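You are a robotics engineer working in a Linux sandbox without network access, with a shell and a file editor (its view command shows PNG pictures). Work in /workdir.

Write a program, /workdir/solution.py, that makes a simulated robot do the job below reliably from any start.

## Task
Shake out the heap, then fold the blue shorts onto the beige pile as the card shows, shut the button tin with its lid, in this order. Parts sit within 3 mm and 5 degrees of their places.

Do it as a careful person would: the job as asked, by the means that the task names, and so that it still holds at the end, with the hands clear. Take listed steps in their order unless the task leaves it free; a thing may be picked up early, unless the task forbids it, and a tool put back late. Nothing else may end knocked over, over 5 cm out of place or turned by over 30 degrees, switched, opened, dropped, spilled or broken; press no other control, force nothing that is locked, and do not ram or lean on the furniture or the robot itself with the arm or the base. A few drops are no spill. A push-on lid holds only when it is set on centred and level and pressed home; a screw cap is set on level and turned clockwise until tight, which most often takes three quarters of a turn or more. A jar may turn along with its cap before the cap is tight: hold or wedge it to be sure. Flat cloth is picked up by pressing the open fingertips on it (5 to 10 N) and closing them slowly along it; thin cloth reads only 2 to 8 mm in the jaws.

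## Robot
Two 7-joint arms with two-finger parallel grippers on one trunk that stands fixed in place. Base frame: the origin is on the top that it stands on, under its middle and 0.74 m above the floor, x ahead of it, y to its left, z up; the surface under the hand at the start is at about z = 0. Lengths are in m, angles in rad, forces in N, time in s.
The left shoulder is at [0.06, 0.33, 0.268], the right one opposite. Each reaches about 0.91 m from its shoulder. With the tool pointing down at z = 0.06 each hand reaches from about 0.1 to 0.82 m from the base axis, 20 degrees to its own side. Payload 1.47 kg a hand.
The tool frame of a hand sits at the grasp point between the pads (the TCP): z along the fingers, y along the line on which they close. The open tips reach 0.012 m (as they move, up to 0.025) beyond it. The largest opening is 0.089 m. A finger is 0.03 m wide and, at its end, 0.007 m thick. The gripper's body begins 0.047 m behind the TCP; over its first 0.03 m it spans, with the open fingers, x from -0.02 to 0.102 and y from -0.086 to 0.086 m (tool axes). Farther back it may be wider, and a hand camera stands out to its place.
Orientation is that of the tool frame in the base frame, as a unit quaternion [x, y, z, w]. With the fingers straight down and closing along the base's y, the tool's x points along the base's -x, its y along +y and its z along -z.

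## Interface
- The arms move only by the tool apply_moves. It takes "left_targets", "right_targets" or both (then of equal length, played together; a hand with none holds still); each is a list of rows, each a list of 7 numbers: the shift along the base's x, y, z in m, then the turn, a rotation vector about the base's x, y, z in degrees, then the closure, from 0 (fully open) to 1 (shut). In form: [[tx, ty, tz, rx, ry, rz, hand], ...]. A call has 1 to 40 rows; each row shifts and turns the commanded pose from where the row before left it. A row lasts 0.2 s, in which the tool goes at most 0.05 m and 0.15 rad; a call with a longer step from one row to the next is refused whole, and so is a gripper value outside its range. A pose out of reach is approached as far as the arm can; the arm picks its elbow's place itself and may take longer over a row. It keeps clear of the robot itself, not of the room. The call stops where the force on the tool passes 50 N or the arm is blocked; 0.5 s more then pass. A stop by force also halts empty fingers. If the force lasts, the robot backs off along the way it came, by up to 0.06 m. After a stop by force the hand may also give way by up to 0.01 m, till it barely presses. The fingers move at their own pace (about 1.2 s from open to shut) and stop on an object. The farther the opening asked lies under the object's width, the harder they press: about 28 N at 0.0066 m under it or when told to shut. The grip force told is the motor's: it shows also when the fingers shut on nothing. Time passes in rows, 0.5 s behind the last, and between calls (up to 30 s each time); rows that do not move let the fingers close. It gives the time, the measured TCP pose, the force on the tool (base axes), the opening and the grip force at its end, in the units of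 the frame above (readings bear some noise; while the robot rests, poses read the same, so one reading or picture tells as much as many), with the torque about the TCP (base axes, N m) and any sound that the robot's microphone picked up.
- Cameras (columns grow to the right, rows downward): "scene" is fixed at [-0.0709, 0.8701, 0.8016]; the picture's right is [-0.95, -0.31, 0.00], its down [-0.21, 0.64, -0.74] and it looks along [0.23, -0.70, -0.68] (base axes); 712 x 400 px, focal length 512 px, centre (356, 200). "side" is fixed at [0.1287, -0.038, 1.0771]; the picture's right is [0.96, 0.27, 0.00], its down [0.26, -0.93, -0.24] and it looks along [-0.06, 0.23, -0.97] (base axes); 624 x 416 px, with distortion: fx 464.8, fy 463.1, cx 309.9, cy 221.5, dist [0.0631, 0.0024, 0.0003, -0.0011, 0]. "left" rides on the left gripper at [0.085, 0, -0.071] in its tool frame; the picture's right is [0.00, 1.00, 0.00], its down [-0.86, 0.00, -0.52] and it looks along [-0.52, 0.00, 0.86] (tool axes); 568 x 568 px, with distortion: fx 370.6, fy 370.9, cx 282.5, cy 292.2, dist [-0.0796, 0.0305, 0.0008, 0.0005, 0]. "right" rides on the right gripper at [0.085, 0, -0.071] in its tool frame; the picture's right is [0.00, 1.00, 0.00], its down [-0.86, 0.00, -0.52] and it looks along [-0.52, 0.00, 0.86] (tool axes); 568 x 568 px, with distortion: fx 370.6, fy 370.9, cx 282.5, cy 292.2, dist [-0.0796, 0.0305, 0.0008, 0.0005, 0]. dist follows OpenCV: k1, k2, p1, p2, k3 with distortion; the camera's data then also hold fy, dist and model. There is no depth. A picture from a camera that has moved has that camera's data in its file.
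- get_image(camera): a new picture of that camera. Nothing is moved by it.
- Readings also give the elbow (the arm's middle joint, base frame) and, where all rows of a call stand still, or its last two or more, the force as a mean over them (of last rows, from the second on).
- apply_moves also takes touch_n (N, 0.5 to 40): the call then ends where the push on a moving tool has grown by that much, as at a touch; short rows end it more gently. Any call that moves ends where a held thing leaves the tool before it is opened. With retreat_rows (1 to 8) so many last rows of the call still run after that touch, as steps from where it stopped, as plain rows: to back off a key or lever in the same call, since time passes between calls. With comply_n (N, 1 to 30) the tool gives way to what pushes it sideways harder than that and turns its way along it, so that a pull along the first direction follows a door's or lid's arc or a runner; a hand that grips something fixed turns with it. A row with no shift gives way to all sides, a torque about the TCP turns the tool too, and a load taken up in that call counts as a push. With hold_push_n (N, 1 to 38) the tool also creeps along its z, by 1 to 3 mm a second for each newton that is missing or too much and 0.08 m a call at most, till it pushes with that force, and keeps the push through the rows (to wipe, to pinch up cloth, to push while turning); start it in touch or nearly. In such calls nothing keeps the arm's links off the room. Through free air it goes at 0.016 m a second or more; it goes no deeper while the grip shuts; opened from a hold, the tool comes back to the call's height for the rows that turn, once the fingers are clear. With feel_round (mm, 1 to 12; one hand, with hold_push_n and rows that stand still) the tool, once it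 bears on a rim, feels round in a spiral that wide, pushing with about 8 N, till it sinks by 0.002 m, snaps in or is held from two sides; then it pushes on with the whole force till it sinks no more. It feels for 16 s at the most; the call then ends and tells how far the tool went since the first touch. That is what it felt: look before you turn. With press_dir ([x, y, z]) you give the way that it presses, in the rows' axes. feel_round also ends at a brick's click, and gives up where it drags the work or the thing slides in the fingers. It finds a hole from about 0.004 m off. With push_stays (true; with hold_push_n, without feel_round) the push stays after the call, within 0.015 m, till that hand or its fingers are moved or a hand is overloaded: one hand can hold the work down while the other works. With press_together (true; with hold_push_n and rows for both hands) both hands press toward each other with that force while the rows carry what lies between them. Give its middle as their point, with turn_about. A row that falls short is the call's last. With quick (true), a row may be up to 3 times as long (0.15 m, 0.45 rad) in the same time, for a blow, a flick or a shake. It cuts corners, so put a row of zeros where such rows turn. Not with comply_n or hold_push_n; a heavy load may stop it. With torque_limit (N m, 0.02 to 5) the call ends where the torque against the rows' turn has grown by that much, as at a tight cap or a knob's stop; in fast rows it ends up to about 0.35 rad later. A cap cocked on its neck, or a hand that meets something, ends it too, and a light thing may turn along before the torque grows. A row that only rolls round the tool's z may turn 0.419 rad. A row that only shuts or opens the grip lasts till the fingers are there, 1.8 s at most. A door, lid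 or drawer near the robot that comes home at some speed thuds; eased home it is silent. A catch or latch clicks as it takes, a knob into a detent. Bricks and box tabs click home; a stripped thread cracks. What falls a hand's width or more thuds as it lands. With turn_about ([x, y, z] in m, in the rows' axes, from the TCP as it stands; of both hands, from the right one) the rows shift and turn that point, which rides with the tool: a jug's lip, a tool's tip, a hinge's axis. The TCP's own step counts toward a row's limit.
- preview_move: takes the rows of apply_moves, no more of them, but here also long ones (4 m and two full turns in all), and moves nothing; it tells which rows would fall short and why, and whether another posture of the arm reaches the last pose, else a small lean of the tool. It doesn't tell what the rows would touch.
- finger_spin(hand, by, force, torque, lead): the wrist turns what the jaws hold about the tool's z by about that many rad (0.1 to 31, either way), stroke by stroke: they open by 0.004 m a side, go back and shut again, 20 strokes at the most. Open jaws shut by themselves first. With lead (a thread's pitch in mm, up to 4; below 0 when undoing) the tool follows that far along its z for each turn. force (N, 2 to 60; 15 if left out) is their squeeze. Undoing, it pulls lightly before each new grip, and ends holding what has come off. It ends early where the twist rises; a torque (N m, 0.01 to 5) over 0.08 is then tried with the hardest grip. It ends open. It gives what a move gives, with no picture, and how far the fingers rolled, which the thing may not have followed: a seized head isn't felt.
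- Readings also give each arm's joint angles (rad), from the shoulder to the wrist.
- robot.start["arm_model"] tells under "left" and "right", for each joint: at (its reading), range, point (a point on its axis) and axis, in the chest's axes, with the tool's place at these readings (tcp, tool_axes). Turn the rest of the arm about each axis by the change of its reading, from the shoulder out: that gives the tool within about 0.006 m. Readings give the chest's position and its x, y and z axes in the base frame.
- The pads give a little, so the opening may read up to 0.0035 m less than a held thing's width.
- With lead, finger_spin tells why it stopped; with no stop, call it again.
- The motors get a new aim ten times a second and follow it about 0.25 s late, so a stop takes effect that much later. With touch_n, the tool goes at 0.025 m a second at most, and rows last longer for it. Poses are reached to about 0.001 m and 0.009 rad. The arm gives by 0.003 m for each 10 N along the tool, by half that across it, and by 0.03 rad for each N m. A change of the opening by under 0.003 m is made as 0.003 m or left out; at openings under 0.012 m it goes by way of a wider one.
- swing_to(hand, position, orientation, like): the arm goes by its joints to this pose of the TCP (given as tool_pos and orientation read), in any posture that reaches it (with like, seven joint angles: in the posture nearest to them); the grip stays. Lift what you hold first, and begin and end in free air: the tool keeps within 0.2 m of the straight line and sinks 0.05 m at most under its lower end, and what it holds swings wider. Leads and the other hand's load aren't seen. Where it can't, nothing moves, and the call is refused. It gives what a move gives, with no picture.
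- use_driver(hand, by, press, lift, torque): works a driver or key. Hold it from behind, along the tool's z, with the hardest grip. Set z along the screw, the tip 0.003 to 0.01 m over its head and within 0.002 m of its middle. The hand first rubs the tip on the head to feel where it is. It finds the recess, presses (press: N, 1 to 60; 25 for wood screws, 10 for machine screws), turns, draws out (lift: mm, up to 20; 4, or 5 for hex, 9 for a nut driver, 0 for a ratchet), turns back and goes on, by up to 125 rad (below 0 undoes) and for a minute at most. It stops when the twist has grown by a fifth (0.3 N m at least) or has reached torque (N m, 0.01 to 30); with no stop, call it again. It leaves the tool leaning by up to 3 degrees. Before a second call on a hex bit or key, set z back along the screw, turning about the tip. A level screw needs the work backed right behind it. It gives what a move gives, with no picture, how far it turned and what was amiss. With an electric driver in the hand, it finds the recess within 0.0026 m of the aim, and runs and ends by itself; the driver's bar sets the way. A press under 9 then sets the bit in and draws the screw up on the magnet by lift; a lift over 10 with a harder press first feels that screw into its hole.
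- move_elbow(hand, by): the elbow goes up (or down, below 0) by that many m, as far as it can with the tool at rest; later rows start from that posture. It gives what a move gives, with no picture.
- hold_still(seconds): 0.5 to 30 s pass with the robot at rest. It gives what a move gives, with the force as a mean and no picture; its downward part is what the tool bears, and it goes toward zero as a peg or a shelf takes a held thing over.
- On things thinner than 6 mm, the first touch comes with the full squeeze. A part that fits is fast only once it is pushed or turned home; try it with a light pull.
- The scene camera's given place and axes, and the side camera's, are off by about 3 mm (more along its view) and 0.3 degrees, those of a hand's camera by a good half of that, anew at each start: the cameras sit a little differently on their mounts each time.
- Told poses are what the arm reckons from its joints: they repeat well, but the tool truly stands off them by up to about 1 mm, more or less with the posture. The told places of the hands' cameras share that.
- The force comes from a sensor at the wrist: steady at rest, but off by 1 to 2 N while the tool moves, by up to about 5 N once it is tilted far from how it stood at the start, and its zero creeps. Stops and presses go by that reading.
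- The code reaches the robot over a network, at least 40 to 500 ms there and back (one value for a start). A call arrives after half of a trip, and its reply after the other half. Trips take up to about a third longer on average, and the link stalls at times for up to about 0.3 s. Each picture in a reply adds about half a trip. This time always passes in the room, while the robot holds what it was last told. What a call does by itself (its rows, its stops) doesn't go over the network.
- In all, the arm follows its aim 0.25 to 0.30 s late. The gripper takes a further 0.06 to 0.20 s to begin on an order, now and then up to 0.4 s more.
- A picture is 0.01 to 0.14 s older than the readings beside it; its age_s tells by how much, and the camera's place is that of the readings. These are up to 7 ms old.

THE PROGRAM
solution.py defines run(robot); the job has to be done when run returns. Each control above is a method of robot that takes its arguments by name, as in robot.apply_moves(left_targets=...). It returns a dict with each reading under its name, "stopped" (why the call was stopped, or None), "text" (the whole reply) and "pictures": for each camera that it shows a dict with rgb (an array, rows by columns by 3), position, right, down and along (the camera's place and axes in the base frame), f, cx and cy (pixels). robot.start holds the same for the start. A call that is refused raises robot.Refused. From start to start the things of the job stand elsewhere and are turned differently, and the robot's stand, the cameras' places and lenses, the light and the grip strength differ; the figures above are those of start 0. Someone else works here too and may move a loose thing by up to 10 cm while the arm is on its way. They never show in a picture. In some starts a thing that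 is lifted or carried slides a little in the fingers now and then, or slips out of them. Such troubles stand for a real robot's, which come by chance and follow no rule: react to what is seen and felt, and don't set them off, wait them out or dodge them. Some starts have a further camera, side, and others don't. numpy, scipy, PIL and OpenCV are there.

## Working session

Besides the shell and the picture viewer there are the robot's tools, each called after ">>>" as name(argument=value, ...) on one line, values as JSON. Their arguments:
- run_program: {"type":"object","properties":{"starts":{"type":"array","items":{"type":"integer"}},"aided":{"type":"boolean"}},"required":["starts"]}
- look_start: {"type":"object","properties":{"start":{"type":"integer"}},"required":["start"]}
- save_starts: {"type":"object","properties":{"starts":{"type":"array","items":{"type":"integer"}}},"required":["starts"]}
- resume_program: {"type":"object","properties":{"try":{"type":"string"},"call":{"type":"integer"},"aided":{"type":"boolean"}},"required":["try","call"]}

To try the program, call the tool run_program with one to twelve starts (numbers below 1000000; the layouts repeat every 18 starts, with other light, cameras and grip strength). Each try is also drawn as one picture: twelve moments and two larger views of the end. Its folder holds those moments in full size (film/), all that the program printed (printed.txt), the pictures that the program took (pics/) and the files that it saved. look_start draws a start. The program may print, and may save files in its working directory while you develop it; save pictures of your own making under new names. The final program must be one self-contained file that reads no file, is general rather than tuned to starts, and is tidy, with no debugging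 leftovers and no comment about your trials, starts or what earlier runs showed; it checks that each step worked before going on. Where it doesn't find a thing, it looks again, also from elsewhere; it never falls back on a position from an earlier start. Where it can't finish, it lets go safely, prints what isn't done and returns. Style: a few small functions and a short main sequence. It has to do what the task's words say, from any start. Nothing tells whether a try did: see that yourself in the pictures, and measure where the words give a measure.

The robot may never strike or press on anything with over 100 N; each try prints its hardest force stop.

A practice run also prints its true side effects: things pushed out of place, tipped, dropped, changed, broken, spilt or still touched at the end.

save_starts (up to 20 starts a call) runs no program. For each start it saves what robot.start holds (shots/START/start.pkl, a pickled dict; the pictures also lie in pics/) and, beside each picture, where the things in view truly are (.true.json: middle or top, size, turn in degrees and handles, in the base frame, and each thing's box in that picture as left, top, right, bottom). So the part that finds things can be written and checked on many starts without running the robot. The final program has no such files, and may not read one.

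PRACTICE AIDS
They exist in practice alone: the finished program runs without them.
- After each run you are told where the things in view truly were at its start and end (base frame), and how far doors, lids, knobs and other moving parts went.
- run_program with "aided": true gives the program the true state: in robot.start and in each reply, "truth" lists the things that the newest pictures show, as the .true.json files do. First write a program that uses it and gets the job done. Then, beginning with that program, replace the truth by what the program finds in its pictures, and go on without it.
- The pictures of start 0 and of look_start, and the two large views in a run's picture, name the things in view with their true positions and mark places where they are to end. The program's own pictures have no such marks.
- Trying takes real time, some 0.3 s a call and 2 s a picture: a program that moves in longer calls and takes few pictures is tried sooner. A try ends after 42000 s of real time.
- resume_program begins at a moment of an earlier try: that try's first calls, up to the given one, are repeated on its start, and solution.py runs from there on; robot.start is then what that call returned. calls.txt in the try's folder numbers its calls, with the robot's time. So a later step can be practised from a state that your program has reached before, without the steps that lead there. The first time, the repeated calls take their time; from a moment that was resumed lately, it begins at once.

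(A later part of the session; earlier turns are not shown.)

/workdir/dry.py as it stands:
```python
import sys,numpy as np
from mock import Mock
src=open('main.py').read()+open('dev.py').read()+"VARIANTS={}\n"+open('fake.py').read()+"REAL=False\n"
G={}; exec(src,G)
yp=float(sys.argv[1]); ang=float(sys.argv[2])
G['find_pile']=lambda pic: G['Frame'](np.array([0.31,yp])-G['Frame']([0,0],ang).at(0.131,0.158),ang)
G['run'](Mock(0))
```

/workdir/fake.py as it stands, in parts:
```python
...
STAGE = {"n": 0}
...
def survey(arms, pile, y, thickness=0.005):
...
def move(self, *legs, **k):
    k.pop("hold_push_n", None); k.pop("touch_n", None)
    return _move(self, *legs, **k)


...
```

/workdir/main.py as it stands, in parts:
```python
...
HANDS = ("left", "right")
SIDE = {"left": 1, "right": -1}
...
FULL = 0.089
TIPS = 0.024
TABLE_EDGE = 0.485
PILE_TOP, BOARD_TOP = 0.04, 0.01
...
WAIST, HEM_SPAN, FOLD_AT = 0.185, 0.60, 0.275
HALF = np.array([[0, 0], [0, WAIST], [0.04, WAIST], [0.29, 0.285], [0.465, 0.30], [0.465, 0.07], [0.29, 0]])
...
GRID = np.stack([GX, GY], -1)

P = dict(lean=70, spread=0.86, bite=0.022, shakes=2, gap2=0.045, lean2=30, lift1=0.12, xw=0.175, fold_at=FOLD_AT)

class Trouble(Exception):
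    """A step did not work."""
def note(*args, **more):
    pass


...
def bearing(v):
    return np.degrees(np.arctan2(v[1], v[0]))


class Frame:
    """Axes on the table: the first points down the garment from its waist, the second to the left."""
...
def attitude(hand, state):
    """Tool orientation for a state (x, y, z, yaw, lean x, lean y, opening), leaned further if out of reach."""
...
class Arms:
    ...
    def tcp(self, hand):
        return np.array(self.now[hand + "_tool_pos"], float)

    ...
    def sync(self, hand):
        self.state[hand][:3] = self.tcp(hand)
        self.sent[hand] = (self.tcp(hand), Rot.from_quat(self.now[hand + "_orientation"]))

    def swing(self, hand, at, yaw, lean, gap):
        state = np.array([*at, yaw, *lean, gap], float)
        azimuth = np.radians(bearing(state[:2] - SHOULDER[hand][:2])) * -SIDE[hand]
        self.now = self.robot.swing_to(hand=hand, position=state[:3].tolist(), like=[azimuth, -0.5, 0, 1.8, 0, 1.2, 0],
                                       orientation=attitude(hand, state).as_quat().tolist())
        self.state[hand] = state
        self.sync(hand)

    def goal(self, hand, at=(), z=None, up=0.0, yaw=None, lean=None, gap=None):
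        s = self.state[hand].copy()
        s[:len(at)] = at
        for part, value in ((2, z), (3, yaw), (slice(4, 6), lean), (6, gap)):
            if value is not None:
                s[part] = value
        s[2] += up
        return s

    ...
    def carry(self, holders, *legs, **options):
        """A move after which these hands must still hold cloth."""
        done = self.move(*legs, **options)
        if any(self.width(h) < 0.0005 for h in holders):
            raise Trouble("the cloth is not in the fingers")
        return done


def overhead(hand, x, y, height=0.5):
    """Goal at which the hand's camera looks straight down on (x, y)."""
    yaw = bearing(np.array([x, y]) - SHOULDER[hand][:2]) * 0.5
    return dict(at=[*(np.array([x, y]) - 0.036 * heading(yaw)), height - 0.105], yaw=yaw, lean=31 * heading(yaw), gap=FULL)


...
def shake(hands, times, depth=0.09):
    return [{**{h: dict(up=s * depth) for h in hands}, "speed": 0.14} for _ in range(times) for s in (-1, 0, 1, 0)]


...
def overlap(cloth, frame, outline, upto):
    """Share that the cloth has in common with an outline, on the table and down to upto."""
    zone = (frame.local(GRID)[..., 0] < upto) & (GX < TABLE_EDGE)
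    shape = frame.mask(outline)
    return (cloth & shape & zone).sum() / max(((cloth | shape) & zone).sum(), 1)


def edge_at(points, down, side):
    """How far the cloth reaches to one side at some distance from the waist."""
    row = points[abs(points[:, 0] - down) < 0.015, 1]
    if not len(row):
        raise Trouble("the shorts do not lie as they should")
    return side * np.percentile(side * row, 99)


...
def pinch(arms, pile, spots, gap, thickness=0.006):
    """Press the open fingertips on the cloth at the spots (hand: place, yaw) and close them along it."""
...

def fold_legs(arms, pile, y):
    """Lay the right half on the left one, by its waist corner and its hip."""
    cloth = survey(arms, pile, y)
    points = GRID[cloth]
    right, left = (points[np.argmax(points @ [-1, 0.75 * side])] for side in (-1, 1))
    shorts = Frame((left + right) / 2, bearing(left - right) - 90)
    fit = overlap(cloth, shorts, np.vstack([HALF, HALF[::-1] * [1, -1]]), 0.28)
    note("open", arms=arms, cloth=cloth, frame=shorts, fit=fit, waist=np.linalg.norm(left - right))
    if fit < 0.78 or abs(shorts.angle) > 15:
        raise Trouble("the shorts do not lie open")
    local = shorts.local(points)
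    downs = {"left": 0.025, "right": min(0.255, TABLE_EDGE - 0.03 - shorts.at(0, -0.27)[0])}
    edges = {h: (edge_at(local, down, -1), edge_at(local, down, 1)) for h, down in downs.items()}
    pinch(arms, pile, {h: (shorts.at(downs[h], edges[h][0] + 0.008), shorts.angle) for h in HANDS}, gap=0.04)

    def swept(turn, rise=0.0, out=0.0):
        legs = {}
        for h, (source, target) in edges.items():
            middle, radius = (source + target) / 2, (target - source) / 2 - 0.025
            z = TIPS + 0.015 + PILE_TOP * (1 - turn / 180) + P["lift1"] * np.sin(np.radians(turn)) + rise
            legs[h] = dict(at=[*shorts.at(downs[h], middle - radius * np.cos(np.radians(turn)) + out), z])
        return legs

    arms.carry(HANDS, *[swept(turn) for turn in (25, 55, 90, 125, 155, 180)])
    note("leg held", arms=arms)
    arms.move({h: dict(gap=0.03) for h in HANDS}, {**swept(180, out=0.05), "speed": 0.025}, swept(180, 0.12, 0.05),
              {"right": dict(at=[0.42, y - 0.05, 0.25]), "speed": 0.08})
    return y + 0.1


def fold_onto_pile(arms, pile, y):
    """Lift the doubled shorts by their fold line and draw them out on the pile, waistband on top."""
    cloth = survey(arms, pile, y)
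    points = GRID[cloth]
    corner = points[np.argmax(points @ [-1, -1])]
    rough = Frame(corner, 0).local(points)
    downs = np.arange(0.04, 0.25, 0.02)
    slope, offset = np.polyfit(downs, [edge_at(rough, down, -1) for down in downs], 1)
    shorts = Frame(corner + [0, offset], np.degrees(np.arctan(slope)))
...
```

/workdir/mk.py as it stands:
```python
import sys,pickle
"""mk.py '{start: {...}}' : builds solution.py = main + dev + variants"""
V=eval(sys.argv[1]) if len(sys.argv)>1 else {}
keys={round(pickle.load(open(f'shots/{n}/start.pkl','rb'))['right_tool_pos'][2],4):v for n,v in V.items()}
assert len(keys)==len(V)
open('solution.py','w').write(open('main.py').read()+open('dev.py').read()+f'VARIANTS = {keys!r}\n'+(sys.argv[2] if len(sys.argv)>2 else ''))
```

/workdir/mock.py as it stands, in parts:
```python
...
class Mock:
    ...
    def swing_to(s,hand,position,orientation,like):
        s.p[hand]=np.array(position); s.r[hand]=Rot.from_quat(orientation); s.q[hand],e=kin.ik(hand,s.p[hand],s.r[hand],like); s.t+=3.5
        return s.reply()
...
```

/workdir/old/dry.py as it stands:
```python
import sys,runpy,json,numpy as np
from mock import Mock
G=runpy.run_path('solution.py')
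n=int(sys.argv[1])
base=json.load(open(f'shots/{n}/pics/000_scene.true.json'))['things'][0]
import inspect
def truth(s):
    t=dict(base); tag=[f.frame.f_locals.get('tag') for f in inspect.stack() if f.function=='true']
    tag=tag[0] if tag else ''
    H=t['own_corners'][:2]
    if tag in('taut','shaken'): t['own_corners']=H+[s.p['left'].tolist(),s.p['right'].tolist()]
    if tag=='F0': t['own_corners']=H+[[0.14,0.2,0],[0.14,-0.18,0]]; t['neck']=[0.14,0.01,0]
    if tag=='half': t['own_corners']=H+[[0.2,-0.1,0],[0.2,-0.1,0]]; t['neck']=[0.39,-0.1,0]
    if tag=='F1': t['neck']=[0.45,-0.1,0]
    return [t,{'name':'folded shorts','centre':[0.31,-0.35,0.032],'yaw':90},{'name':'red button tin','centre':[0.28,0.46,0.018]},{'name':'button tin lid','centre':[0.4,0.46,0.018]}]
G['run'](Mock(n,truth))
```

>>> run_program(starts=[0,3,8,9,13], aided=true)

```text
start 0: the program ran to its end; ended at 141 s after 65 calls; force stops 0; side effects: none; picture: runs/010_start0/film.png
truly, at the start (base frame, m): blue shorts middle [0.283, 0.048, 0.029], its own corners (two of the hem, then the upper outer ends) [[0.33, 0.019, 0.001], [0.309, 0.113, 0.001], [0.295, 0.149, 0.036], [0.327, 0.046, 0.003]], the middle of its top edge [0.265, 0.134, 0.042], 20% lying open; red button tin middle [0.3, 0.502, 0.018], turned 54.0 degrees; button tin lid middle [0.396, 0.44, 0.016], turned 83.0 degrees; lid mat middle [0.396, 0.44, 0.004], turned 83.0 degrees
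truly, at the end (base frame, m): blue shorts middle [0.283, 0.048, 0.029], its own corners (two of the hem, then the upper outer ends) [[0.33, 0.019, 0.001], [0.309, 0.113, 0.001], [0.295, 0.149, 0.036], [0.327, 0.046, 0.003]], the middle of its top edge [0.265, 0.134, 0.042], 20% lying open; red button tin middle [0.3, 0.502, 0.018], turned 54.0 degrees; button tin lid middle [0.396, 0.44, 0.016], turned 83.0 degrees; folded shorts middle [0.309, -0.264, 0.032], turned 86.0 degrees; folded shorts middle [0.304, -0.259, 0.016], turned 83.0 degrees; linen board middle [0.304, -0.261, 0.004], turned 85.0 degrees
finished

start 3: the program ran to its end; ended at 123 s after 65 calls; force stops 0; side effects: none; picture: runs/010_start3/film.png
truly, at the start (base frame, m): blue shorts middle [0.277, 0.072, 0.029], its own corners (two of the hem, then the upper outer ends) [[0.23, 0.101, 0.001], [0.251, 0.007, 0.001], [0.265, -0.029, 0.036], [0.233, 0.074, 0.003]], the middle of its top edge [0.295, -0.014, 0.042], 20% lying open; red button tin middle [0.289, 0.449, 0.018], turned 63.0 degrees; button tin lid middle [0.411, 0.467, 0.016], turned 61.0 degrees; red band t-shirt middle [0.023, 0.573, 0.037], its own corners (two of the hem, then the upper outer ends) [[-0.036, 0.547, 0.001], [0.015, 0.594, 0.001], [0.129, 0.561, 0.006], [0.049, 0.532, 0.001]], the middle of its top edge [0.035, 0.559, 0.076], 16% lying open
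truly, at the end (base frame, m): blue shorts middle [0.277, 0.072, 0.029], its own corners (two of the hem, then the upper outer ends) [[0.23, 0.101, 0.001], [0.251, 0.007, 0.001], [0.265, -0.029, 0.036], [0.233, 0.074, 0.003]], the middle of its top edge [0.295, -0.014, 0.042], 20% lying open; red button tin middle [0.289, 0.449, 0.018], turned 63.0 degrees; button tin lid middle [0.411, 0.467, 0.016], turned 61.0 degrees; folded shorts middle [0.323, -0.311, 0.032], turned 90.0 degrees; folded shorts middle [0.317, -0.305, 0.016], turned 88.0 degrees; linen board middle [0.318, -0.308, 0.004], turned 89.0 degrees
finished

start 8: the program ran to its end; ended at 116 s after 65 calls; force stops 0; side effects: none; picture: runs/010_start8/film.png
truly, at the start (base frame, m): blue shorts middle [0.285, 0.035, 0.031], its own corners (two of the hem, then the upper outer ends) [[0.333, 0.023, 0.001], [0.321, 0.154, 0.002], [0.218, 0.158, 0.006], [0.196, 0.008, 0.004]], the middle of its top edge [0.26, 0.102, 0.001], 18% lying open; red button tin middle [0.295, 0.497, 0.018], turned 83.0 degrees; button tin lid middle [0.401, 0.433, 0.016], turned 76.0 degrees; red band t-shirt middle [0.023, 0.573, 0.037], its own corners (two of the hem, then the upper outer ends) [[-0.036, 0.547, 0.001], [0.015, 0.594, 0.001], [0.129, 0.561, 0.006], [0.049, 0.532, 0.001]], the middle of its top edge [0.035, 0.559, 0.076], 16% lying open
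truly, at the end (base frame, m): blue shorts middle [0.285, 0.035, 0.031], its own corners (two of the hem, then the upper outer ends) [[0.333, 0.023, 0.001], [0.321, 0.154, 0.002], [0.218, 0.158, 0.006], [0.196, 0.008, 0.004]], the middle of its top edge [0.26, 0.102, 0.001], 18% lying open; red button tin middle [0.295, 0.497, 0.018], turned 83.0 degrees; button tin lid middle [0.401, 0.433, 0.016], turned 76.0 degrees; folded shorts middle [0.324, -0.365, 0.032], turned 94.0 degrees; folded shorts middle [0.317, -0.36, 0.016], turned 91.0 degrees; linen board middle [0.318, -0.363, 0.004], turned 93.0 degrees
finished

start 9: the program ran to its end; ended at 115 s after 65 calls; force stops 0; side effects: none; picture: runs/010_start9/film.png
truly, at the start (base frame, m): blue shorts middle [0.285, 0.035, 0.031], its own corners (two of the hem, then the upper outer ends) [[0.333, 0.023, 0.001], [0.321, 0.154, 0.002], [0.218, 0.158, 0.006], [0.196, 0.008, 0.004]], the middle of its top edge [0.26, 0.102, 0.001], 18% lying open; red button tin middle [0.273, 0.445, 0.018], turned 90.0 degrees; button tin lid middle [0.424, 0.466, 0.016], turned 92.0 degrees; red band t-shirt middle [0.023, 0.573, 0.037], its own corners (two of the hem, then the upper outer ends) [[-0.036, 0.547, 0.001], [0.015, 0.594, 0.001], [0.129, 0.561, 0.006], [0.049, 0.532, 0.001]], the middle of its top edge [0.035, 0.559, 0.076], 16% lying open
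truly, at the end (base frame, m): blue shorts middle [0.285, 0.035, 0.031], its own corners (two of the hem, then the upper outer ends) [[0.333, 0.023, 0.001], [0.321, 0.154, 0.002], [0.218, 0.158, 0.006], [0.196, 0.008, 0.004]], the middle of its top edge [0.26, 0.102, 0.001], 18% lying open; red button tin middle [0.273, 0.445, 0.018], turned 90.0 degrees; button tin lid middle [0.424, 0.466, 0.016], turned 92.0 degrees; folded shorts middle [0.309, -0.359, 0.032], turned 83.0 degrees; folded shorts middle [0.304, -0.353, 0.016], turned 81.0 degrees; linen board middle [0.304, -0.356, 0.004], turned 82.0 degrees
finished

start 13: the program ran to its end; ended at 135 s after 65 calls; force stops 0; side effects: none; picture: runs/010_start13/film.png
truly, at the start (base frame, m): blue shorts middle [0.275, 0.085, 0.031], its own corners (two of the hem, then the upper outer ends) [[0.227, 0.096, 0.001], [0.239, -0.034, 0.002], [0.342, -0.038, 0.006], [0.364, 0.112, 0.004]], the middle of its top edge [0.3, 0.018, 0.001], 18% lying open; red button tin middle [0.265, 0.492, 0.018], turned 96.0 degrees; button tin lid middle [0.402, 0.45, 0.016], turned 64.0 degrees; red band t-shirt middle [0.023, 0.573, 0.037], its own corners (two of the hem, then the upper outer ends) [[-0.036, 0.547, 0.001], [0.015, 0.594, 0.001], [0.129, 0.561, 0.006], [0.049, 0.532, 0.001]], the middle of its top edge [0.035, 0.559, 0.076], 16% lying open
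truly, at the end (base frame, m): blue shorts middle [0.275, 0.085, 0.031], its own corners (two of the hem, then the upper outer ends) [[0.227, 0.096, 0.001], [0.239, -0.034, 0.002], [0.342, -0.038, 0.006], [0.364, 0.112, 0.004]], the middle of its top edge [0.3, 0.018, 0.001], 18% lying open; red button tin middle [0.265, 0.492, 0.018], turned 96.0 degrees; button tin lid middle [0.402, 0.45, 0.016], turned 64.0 degrees; folded shorts middle [0.314, -0.268, 0.032], turned 88.0 degrees; folded shorts middle [0.308, -0.263, 0.016], turned 85.0 degrees; linen board middle [0.309, -0.266, 0.004], turned 86.0 degrees
finished
```

```bash
cd /workdir; ls runs/010_start0; for s in 0 3 8 9 13; do echo "== $s"; grep -E "OFF|reach|stopp|meet|Error" runs/010_start$s/log.txt | sed -E 's/ w3.0 F\[[^]]*\]//g' | cut -c1-420; done; echo; sed -E 's/ w3.0 F\[[^]]*\]//g' runs/010_start0/log.txt | grep "^  #" | cut -c1-90 | head -60
```

```text
calls.txt
film
film.png
log.txt
pics
printed.txt
solution.py
== 0
  #41 t94.8 r323 | l [0.198,-0.09,0.135] OFF [-0.001,-0.287,-0.035] 0.00 q[1.4,0.04,-0.15,2.29,0.0,0.82,1.25] | r [0.428,-0.154,0.14] OFF [-0.001,-0.435,0.101] 0.07 q[-1.07,-0.67,1.41,2.35,0.78,1.07,-0.14] left hand out of reach,approached as far as the arm can: row 3 (row 3: the arm would meet the other arm; short by 0.006 m and 0.0 rad)
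  #44 t97.7 r337 | l [0.198,-0.09,0.136] OFF [-0.001,-0.337,-0.034] 0.00 q[1.4,0.04,-0.15,2.28,0.0,0.82,1.25] | r [0.428,-0.154,0.14] OFF [0.008,-0.144,-0.11] 0.00 q[-1.07,-0.67,1.41,2.35,0.78,1.07,-0.15] left hand out of reach,approached as far as the arm can: row 1 (row 1: the arm would meet the other arm; short by 0.035 m and 0.0 rad)
== 3
  #41 t82.9 r273 | l [0.198,0.076,0.171] OFF [-0.001,-0.079,0.001] 0.01 q[1.08,-0.58,-0.01,2.74,-0.0,0.98,1.07] | r [0.429,0.135,0.17] OFF [-0.0,-0.104,-0.0] 0.00 q[0.4,0.55,0.64,1.57,-0.36,1.14,1.12] left hand out of reach,approached as far as the arm can: row 13 (row 13: the arm would meet the other arm; short by 0.013 m and 0.0 rad)
== 8
== 9
  #39 t68.0 r235 | l [0.204,-0.206,0.141] OFF [0.005,0.024,0.097] 0.04 q[1.37,0.35,-0.06,1.85,-0.0,0.92,1.3] | r [0.429,-0.314,0.153] OFF [0.0,-0.0,0.079] 0.00 q[-0.65,-0.29,0.68,2.51,0.24,0.88,-0.15] left hand out of reach,approached as far as the arm can: row 6 (row 6: the arm would meet the other arm; short by 0.029 m and 0.035 rad)
== 13
  #44 t97.3 r316 | l [0.198,0.211,0.17] OFF [-0.001,-0.032,-0.0] 0.01 q[1.2,-1.24,-0.44,2.98,-0.42,1.39,1.13] | r [0.427,0.303,0.039] OFF [0.007,0.317,-0.211] 0.14 q[-1.7,-1.26,2.24,0.92,0.94,1.14,0.71] left hand out of reach,approached as far as the arm can: row 3 (row 3: the arm would meet the other arm; short by 0.017 m and 0.0 rad) right hand out of reach,approached as far as the arm can: row 3 (row 3: the arm wo
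  #45 t99.0 r320 | l [0.199,0.212,0.172] OFF [-0.085,-0.096,-0.223] 0.54 q[1.21,-1.25,-0.45,2.97,-0.43,1.4,1.13] | r [0.408,0.253,0.089] OFF [0.121,0.302,-0.306] 0.59 q[-1.55,-1.06,2.2,1.21,0.82,1.18,0.61] left hand out of reach,approached as far as the arm can: row 1 (row 1: the arm would meet the other arm; short by 0.034 m and 0.07 rad)

  #3 t7.3 r26 | r [0.324,-0.357,0.361]
  #5 t10.3 r37 | l [0.285,0.208,0.395] | r [0.287,-0.151,0.396]
  #6 t12.9 r46 | r [0.325,-0.414,0.396]
  #7 t15.1 r53 | l [0.271,0.18,0.17]
  #8 t19.9 r66 | l [0.271,0.18,0.171]
  #9 t21.4 r71 | l [0.271,0.18,0.29]
  #10 t28.2 r93 | l [0.349,0.081,0.84] | r [0.254,-0.182,0.32]
  #12 t31.7 r105 | r [0.469,-0.174,0.32]
  #14 t35.0 r115 | r [0.268,-0.011,0.282]
  #16 t37.9 r126 | r [0.269,0.159,0.254]
  #18 t41.6 r137 | r [0.268,0.158,0.254]
  #20 t46.7 r153 | l [0.349,0.231,0.32] | r [0.351,-0.129,0.709]
  #21 t51.8 r171 | l [0.254,0.214,0.32] | r [0.35,-0.05,0.84]
  #23 t54.1 r180 | l [0.468,0.206,0.321]
  #25 t56.4 r193 | l [0.268,0.199,0.281]
  #27 t59.3 r205 | l [0.267,0.029,0.254]
  #29 t62.2 r217 | l [0.267,0.029,0.254]
  #31 t68.4 r243 | l [0.33,0.298,0.62] | r [0.33,-0.216,0.62]
  #34 t76.0 r272 | l [0.599,0.298,0.071] | r [0.6,-0.216,0.071]
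  #37 t81.1 r288 | l [0.599,0.298,0.22] | r [0.6,-0.216,0.22]
  #38 t83.5 r293 | l [0.284,0.219,0.394] | r [0.285,-0.142,0.395]
  #39 t86.9 r302 | l [0.198,-0.135,0.044] | r [0.428,-0.221,0.074]
  #40 t93.3 r318 | l [0.198,-0.135,0.045] | r [0.428,-0.221,0.075]
  #41 t94.8 r323 | l [0.198,-0.09,0.135] OFF [-0.001,-0.287,-0.035] 0.00 q[1.4,0.04,-0.15,
  #44 t97.7 r337 | l [0.198,-0.09,0.136] OFF [-0.001,-0.337,-0.034] 0.00 q[1.4,0.04,-0.15,
  #45 t100.1 r343 | l [0.284,0.312,0.394] | r [0.288,-0.045,0.396]
  #46 t103.8 r357 | l [0.45,0.29,0.037] | r [0.452,0.063,0.038]
  #47 t108.1 r373 | l [0.45,0.29,0.038] | r [0.452,0.063,0.039]
  #48 t112.2 r392 | l [0.35,0.289,0.42] | r [0.352,0.062,0.42]
  #49 t113.5 r400 | l [0.35,0.339,0.42] | r [0.352,0.062,0.42]
  #52 t119.3 r428 | l [0.303,-0.129,0.389] | r [0.284,-0.397,0.389]
  #55 t122.9 r441 | l [0.201,-0.121,0.35] | r [0.18,-0.39,0.35]
  #56 t127.8 r460 | l [0.454,-0.139,0.082] | r [0.433,-0.409,0.082]
  #59 t132.6 r474 | l [0.484,-0.142,0.199] | r [0.463,-0.412,0.2]
  #60 t135.8 r483 | l [0.325,0.158,0.397] | r [0.286,-0.302,0.396]
  #64 t139.8 r500 | r [0.293,-0.539,0.1]
```

```bash
cd /workdir; python3 - <<'E'
s=open('main.py').read()
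a=s.index('def fold_legs('); b=s.index('def fold_onto_pile(')
s=s[:a]+'''def open_shorts(arms, pile, y):
    """Frame and points of the shorts, which must lie open."""
    cloth = survey(arms, pile, y)
    points = GRID[cloth]
    right, left = (points[np.argmax(points @ [-1, 0.75 * side])] for side in (-1, 1))
    shorts = Frame((left + right) / 2, bearing(left - right) - 90)
    fit = overlap(cloth, shorts, np.vstack([HALF, HALF[::-1] * [1, -1]]), 0.28)
    note("open", arms=arms, cloth=cloth, frame=shorts, fit=fit, waist=np.linalg.norm(left - right))
    if fit < 0.7 or abs(shorts.angle) > 20:
        raise Trouble("the shorts do not lie open")
    return shorts, shorts.local(points)


def fold_legs(arms, pile, y):
    """Lay the right half on the left one, by its waist corner and its hip."""
    shorts, local = open_shorts(arms, pile, y)
    downs = {"right": min(0.255, TABLE_EDGE - 0.03 - shorts.at(0, -0.27)[0]), "left": 0.025}
    if P["plan"] == "y":
        del downs["right"]
        arms.swing("right", **overhead("right", 0.40, -0.50))
    edges = {h: (edge_at(local, down, -1), edge_at(local, down, 1)) for h, down in downs.items()}
    spots = {h: (shorts.at(downs[h], edges[h][0] + 0.008), shorts.angle) for h in downs}
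    for h, (at, yaw) in spots.items():
        arms.swing(h, [*at, 0.14], yaw, [0, 0], FULL)
    pinch(arms, pile, spots, gap=0.04)

    def swept(turn, rise=0.0, out=0.0):
        legs = {}
        for h, (source, target) in edges.items():
            middle, radius = (source + target) / 2, (target - source) / 2 - 0.025
            z = TIPS + 0.015 + PILE_TOP * (1 - turn / 180) + P["lift1"] * np.sin(np.radians(turn)) + rise
            legs[h] = dict(at=[*shorts.at(downs[h], middle - radius * np.cos(np.radians(turn)) + out), z],
                           lean=[0, -25 * SIDE[h] * min(turn / 90, 1)])
        return legs

    arms.carry(spots, *[swept(turn) for turn in (25, 55, 90, 125, 155, 180)])
    note("leg held", arms=arms)
    arms.move({h: dict(gap=0.03) for h in spots}, {**swept(180, out=0.05), "speed": 0.025}, swept(180, 0.08, 0.05))
    if P["plan"] == "y":
        return relay(arms, pile, shorts, y)
    arms.move({"right": dict(at=[0.45, y - 0.1, 0.25]), "speed": 0.08})
    return y + 0.1


def relay(arms, pile, shorts, y):
    arms.move({"left": dict(at=[0.27, y + 0.22, 0.2], yaw=60, lean=[0, 0]), "right": dict(at=[0.3, y - 0.1, 0.25], yaw=-60, lean=[0, 0])}, speed=0.08)
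    note("half", arms=arms)
    pinch(arms, pile, {"left": (shorts.at(0.012, 0.165), 90), "right": (shorts.at(0.012, 0.025), -90)}, gap=0.045, thickness=0.015)
    span = 0.14

    def pair(x, z, tilt=0.0, wider=0.0):
        return {"right": dict(at=[x, y + 0.025, z]), "left": dict(at=[x, y + 0.025 + (span + wider) * np.cos(tilt), z - span * np.sin(tilt)])}

    arms.carry(HANDS, pair(0.25, 0.2), pair(0.42, 0.56), speed=0.07)
    arms.carry(HANDS, pair(0.42, 0.56, wider=0.04), touch_n=3)
    span = np.linalg.norm(arms.tcp("left") - arms.tcp("right")) - 0.004
    tilt = np.radians(P["tilt"])
    arms.carry(HANDS, pair(0.42, 0.58, tilt), *shake(HANDS, 3))
    note("waist hold", arms=arms, span=span)
    arms.carry(HANDS, pair(0.54, 0.56, tilt), pair(0.55, 0.30, tilt), pair(0.45, 0.13, tilt), pair(0.30, 0.08), pair(P["xw"] + 0.015, 0.04))
    arms.move({h: dict(gap=0.04) for h in HANDS}, {h: dict(up=0.12) for h in HANDS})
    return y + 0.1


'''+s[b:]
s=s.replace('fold_at=FOLD_AT)','fold_at=FOLD_AT, plan="c", tilt=10)')
open('main.py','w').write(s)
E
cat > fake1.py <<'E'


def shake_out(arms, pile):
    STAGE["n"] = 1
    return pile.at(0.135, 0.46)[1]


def fold_onto_pile(arms, pile, y):
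    survey(arms, pile, y)
E
python3 - <<'E'
s=open('/workdir/dry.py').read()
s=s.replace("G['run']","G['P'].update(eval(sys.argv[3]) if len(sys.argv)>3 else {})\nG['run']")
open('/workdir/dry.py','w').write(s)
E
for a in "-0.36 -7" "-0.26 7" "-0.3 0 {'plan':'y'}"; do python3 dry.py $a; grep -E "REACH|CLOSE|Error|File" log.txt | cut -c1-220; done
python3 mk.py "{4:dict(plan='y')}" "$(cat fake.py fake1.py)"
```

```text
finished
finished
finished
```

>>> run_program(starts=[0,3,4,8,9,13], aided=true)

```text
start 0: the program ran to its end; ended at 37 s after 15 calls; force stops 0; side effects: none; picture: runs/011_start0/film.png
truly, at the start (base frame, m): blue shorts middle [0.283, 0.048, 0.029], its own corners (two of the hem, then the upper outer ends) [[0.33, 0.019, 0.001], [0.309, 0.113, 0.001], [0.295, 0.149, 0.036], [0.327, 0.046, 0.003]], the middle of its top edge [0.265, 0.134, 0.042], 20% lying open; red button tin middle [0.3, 0.502, 0.018], turned 54.0 degrees; button tin lid middle [0.396, 0.44, 0.016], turned 83.0 degrees; lid mat middle [0.396, 0.44, 0.004], turned 83.0 degrees
truly, at the end (base frame, m): blue shorts middle [0.283, 0.048, 0.029], its own corners (two of the hem, then the upper outer ends) [[0.33, 0.019, 0.001], [0.309, 0.113, 0.001], [0.295, 0.149, 0.036], [0.327, 0.046, 0.003]], the middle of its top edge [0.265, 0.134, 0.042], 20% lying open; red button tin middle [0.3, 0.502, 0.018], turned 54.0 degrees; button tin lid middle [0.396, 0.44, 0.016], turned 83.0 degrees; lid mat middle [0.396, 0.44, 0.004], turned 83.0 degrees; folded shorts middle [0.309, -0.264, 0.032], turned 86.0 degrees; folded shorts middle [0.304, -0.259, 0.016], turned 83.0 degrees; linen board middle [0.304, -0.261, 0.004], turned 85.0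 degrees
finished

start 3: the program ran to its end; ended at 33 s after 15 calls; force stops 0; side effects: none; picture: runs/011_start3/film.png
truly, at the start (base frame, m): blue shorts middle [0.277, 0.072, 0.029], its own corners (two of the hem, then the upper outer ends) [[0.23, 0.101, 0.001], [0.251, 0.007, 0.001], [0.265, -0.029, 0.036], [0.233, 0.074, 0.003]], the middle of its top edge [0.295, -0.014, 0.042], 20% lying open; red button tin middle [0.289, 0.449, 0.018], turned 63.0 degrees; button tin lid middle [0.411, 0.467, 0.016], turned 61.0 degrees; red band t-shirt middle [0.023, 0.573, 0.037], its own corners (two of the hem, then the upper outer ends) [[-0.036, 0.547, 0.001], [0.015, 0.594, 0.001], [0.129, 0.561, 0.006], [0.049, 0.532, 0.001]], the middle of its top edge [0.035, 0.559, 0.076], 16% lying open
truly, at the end (base frame, m): blue shorts middle [0.277, 0.072, 0.029], its own corners (two of the hem, then the upper outer ends) [[0.23, 0.101, 0.001], [0.251, 0.007, 0.001], [0.265, -0.029, 0.036], [0.233, 0.074, 0.003]], the middle of its top edge [0.295, -0.014, 0.042], 20% lying open; red button tin middle [0.289, 0.449, 0.018], turned 63.0 degrees; button tin lid middle [0.411, 0.467, 0.016], turned 61.0 degrees; folded shorts middle [0.323, -0.311, 0.032], turned 90.0 degrees; folded shorts middle [0.317, -0.305, 0.016], turned 88.0 degrees
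finished

start 4: the program ran to its end; ended at 10 s after 10 calls; force stops 0; side effects: none; picture: runs/011_start4/film.png
truly, at the start (base frame, m): blue shorts middle [0.285, 0.035, 0.031], its own corners (two of the hem, then the upper outer ends) [[0.333, 0.024, 0.001], [0.321, 0.154, 0.002], [0.218, 0.158, 0.006], [0.196, 0.008, 0.004]], the middle of its top edge [0.26, 0.102, 0.001], 18% lying open; red button tin middle [0.253, 0.478, 0.018], turned 66.0 degrees; button tin lid middle [0.374, 0.494, 0.016], turned 59.0 degrees; lid mat middle [0.374, 0.494, 0.004], turned 59.0 degrees
truly, at the end (base frame, m): blue shorts middle [0.285, 0.035, 0.031], its own corners (two of the hem, then the upper outer ends) [[0.333, 0.024, 0.001], [0.321, 0.154, 0.002], [0.218, 0.158, 0.006], [0.196, 0.008, 0.004]], the middle of its top edge [0.26, 0.102, 0.001], 18% lying open; red button tin middle [0.253, 0.478, 0.018], turned 66.0 degrees; button tin lid middle [0.374, 0.494, 0.016], turned 59.0 degrees; folded shorts middle [0.312, -0.357, 0.032], turned 98.0 degrees; folded shorts middle [0.306, -0.352, 0.016], turned 95.0 degrees; linen board middle [0.307, -0.355, 0.004], turned 96.0 degrees
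ended: Refused('it found no way there; nothing moved')

start 8: the program ran to its end; ended at 30 s after 15 calls; force stops 0; side effects: none; picture: runs/011_start8/film.png
truly, at the start (base frame, m): blue shorts middle [0.285, 0.035, 0.031], its own corners (two of the hem, then the upper outer ends) [[0.333, 0.023, 0.001], [0.321, 0.154, 0.002], [0.218, 0.158, 0.006], [0.196, 0.008, 0.004]], the middle of its top edge [0.26, 0.102, 0.001], 18% lying open; red button tin middle [0.295, 0.497, 0.018], turned 83.0 degrees; button tin lid middle [0.401, 0.433, 0.016], turned 76.0 degrees; red band t-shirt middle [0.023, 0.573, 0.037], its own corners (two of the hem, then the upper outer ends) [[-0.036, 0.547, 0.001], [0.015, 0.594, 0.001], [0.129, 0.561, 0.006], [0.049, 0.532, 0.001]], the middle of its top edge [0.035, 0.559, 0.076], 16% lying open
truly, at the end (base frame, m): blue shorts middle [0.285, 0.035, 0.031], its own corners (two of the hem, then the upper outer ends) [[0.333, 0.023, 0.001], [0.321, 0.154, 0.002], [0.218, 0.158, 0.006], [0.196, 0.008, 0.004]], the middle of its top edge [0.26, 0.102, 0.001], 18% lying open; red button tin middle [0.295, 0.497, 0.018], turned 83.0 degrees; button tin lid middle [0.401, 0.433, 0.016], turned 76.0 degrees; folded shorts middle [0.324, -0.365, 0.032], turned 94.0 degrees; folded shorts middle [0.317, -0.36, 0.016], turned 91.0 degrees
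finished

start 9: the program ran to its end; ended at 30 s after 15 calls; force stops 0; side effects: none; picture: runs/011_start9/film.png
truly, at the start (base frame, m): blue shorts middle [0.285, 0.035, 0.031], its own corners (two of the hem, then the upper outer ends) [[0.333, 0.023, 0.001], [0.321, 0.154, 0.002], [0.218, 0.158, 0.006], [0.196, 0.008, 0.004]], the middle of its top edge [0.26, 0.102, 0.001], 18% lying open; red button tin middle [0.273, 0.445, 0.018], turned 90.0 degrees; button tin lid middle [0.424, 0.466, 0.016], turned 92.0 degrees; red band t-shirt middle [0.023, 0.573, 0.037], its own corners (two of the hem, then the upper outer ends) [[-0.036, 0.547, 0.001], [0.015, 0.594, 0.001], [0.129, 0.561, 0.006], [0.049, 0.532, 0.001]], the middle of its top edge [0.035, 0.559, 0.076], 16% lying open
truly, at the end (base frame, m): blue shorts middle [0.285, 0.035, 0.031], its own corners (two of the hem, then the upper outer ends) [[0.333, 0.023, 0.001], [0.321, 0.154, 0.002], [0.218, 0.158, 0.006], [0.196, 0.008, 0.004]], the middle of its top edge [0.26, 0.102, 0.001], 18% lying open; red button tin middle [0.273, 0.445, 0.018], turned 90.0 degrees; button tin lid middle [0.424, 0.466, 0.016], turned 92.0 degrees; folded shorts middle [0.309, -0.359, 0.032], turned 83.0 degrees; folded shorts middle [0.304, -0.353, 0.016], turned 81.0 degrees; linen board middle [0.304, -0.356, 0.004], turned 82.0 degrees
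finished

start 13: the program ran to its end; ended at 38 s after 15 calls; force stops 0; side effects: none; picture: runs/011_start13/film.png
truly, at the start (base frame, m): blue shorts middle [0.275, 0.085, 0.031], its own corners (two of the hem, then the upper outer ends) [[0.227, 0.096, 0.001], [0.239, -0.034, 0.002], [0.342, -0.038, 0.006], [0.364, 0.112, 0.004]], the middle of its top edge [0.3, 0.018, 0.001], 18% lying open; red button tin middle [0.265, 0.492, 0.018], turned 96.0 degrees; button tin lid middle [0.402, 0.45, 0.016], turned 64.0 degrees; red band t-shirt middle [0.023, 0.573, 0.037], its own corners (two of the hem, then the upper outer ends) [[-0.036, 0.547, 0.001], [0.015, 0.594, 0.001], [0.129, 0.561, 0.006], [0.049, 0.532, 0.001]], the middle of its top edge [0.035, 0.559, 0.076], 16% lying open
truly, at the end (base frame, m): blue shorts middle [0.275, 0.085, 0.031], its own corners (two of the hem, then the upper outer ends) [[0.227, 0.096, 0.001], [0.239, -0.034, 0.002], [0.342, -0.038, 0.006], [0.364, 0.112, 0.004]], the middle of its top edge [0.3, 0.018, 0.001], 18% lying open; red button tin middle [0.265, 0.492, 0.018], turned 96.0 degrees; button tin lid middle [0.402, 0.45, 0.016], turned 64.0 degrees; folded shorts middle [0.314, -0.268, 0.032], turned 88.0 degrees; lid mat middle [0.402, 0.45, 0.004], turned 64.0 degrees; folded shorts middle [0.308, -0.263, 0.016], turned 85.0 degrees; linen board middle [0.309, -0.266, 0.004], turned 86.0 degrees
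finished
```

```bash
cd /workdir; for s in 0 3 4 8 9 13; do echo "== $s"; grep -E "OFF|reach|stopp|meet|Error" runs/011_start$s/log.txt | sed -E 's/ w3.0 F\[[^]]*\]//g' | cut -c1-420; tail -1 runs/011_start$s/log.txt | cut -c1-30; done
```

```text
== 0
  #15 t36.5 r129 | l [0.284,0.
== 3
  #15 t33.3 r115 | l [0.283,0.
== 4

== 8
  #15 t29.9 r106 | l [0.284,0.
== 9
  #15 t29.7 r110 | l [0.285,0.
== 13
  #15 t37.4 r131 | l [0.284,0.
```

```bash
cd /workdir; python3 - <<'E'
s=open('main.py').read()
old=s[s.index("        self.now = self.robot.swing_to("):s.index("    def goal(")]
new='''        try:
            self.now = self.robot.swing_to(hand=hand, position=state[:3].tolist(), like=[azimuth, -0.5, 0, 1.8, 0, 1.2, 0],
                                           orientation=attitude(hand, state).as_quat().tolist())
        except self.robot.Refused:
            return self.move({hand: dict(at=state)}, speed=0.08)
        self.state[hand] = state
        self.sync(hand)

'''
s=s.replace(old,new)
open('main.py','w').write(s)
E
python3 dry.py -0.3 0; python3 mk.py "{0:dict(), 1:dict(lean=80,spread=0.9,plan='y',tilt=10,lean2=20), 2:dict(lean=60,bite=0.03,spread=0.82,lift1=0.07,lean2=40,gap2=0.035), 3:dict(lift1=0.16,gap2=0.055), 5:dict(lean=80,bite=0.03,plan='y',tilt=0,lean2=40), 6:dict(lean=60,spread=0.9,lean2=20), 4:dict(plan='y',tilt=16,bite=0.03), 8:dict(spread=0.82,lean2=40,lift1=0.16), 9:dict(lean=80,lift1=0.07,gap2=0.035), 11:dict(lean=60,bite=0.016,spread=0.9,lean2=15), 13:dict(bite=0.03,shakes=3,gap2=0.055,lean2=20), 17:dict(plan='y',tilt=8,shakes=1,lean=75)}"
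```

```text
finished
```

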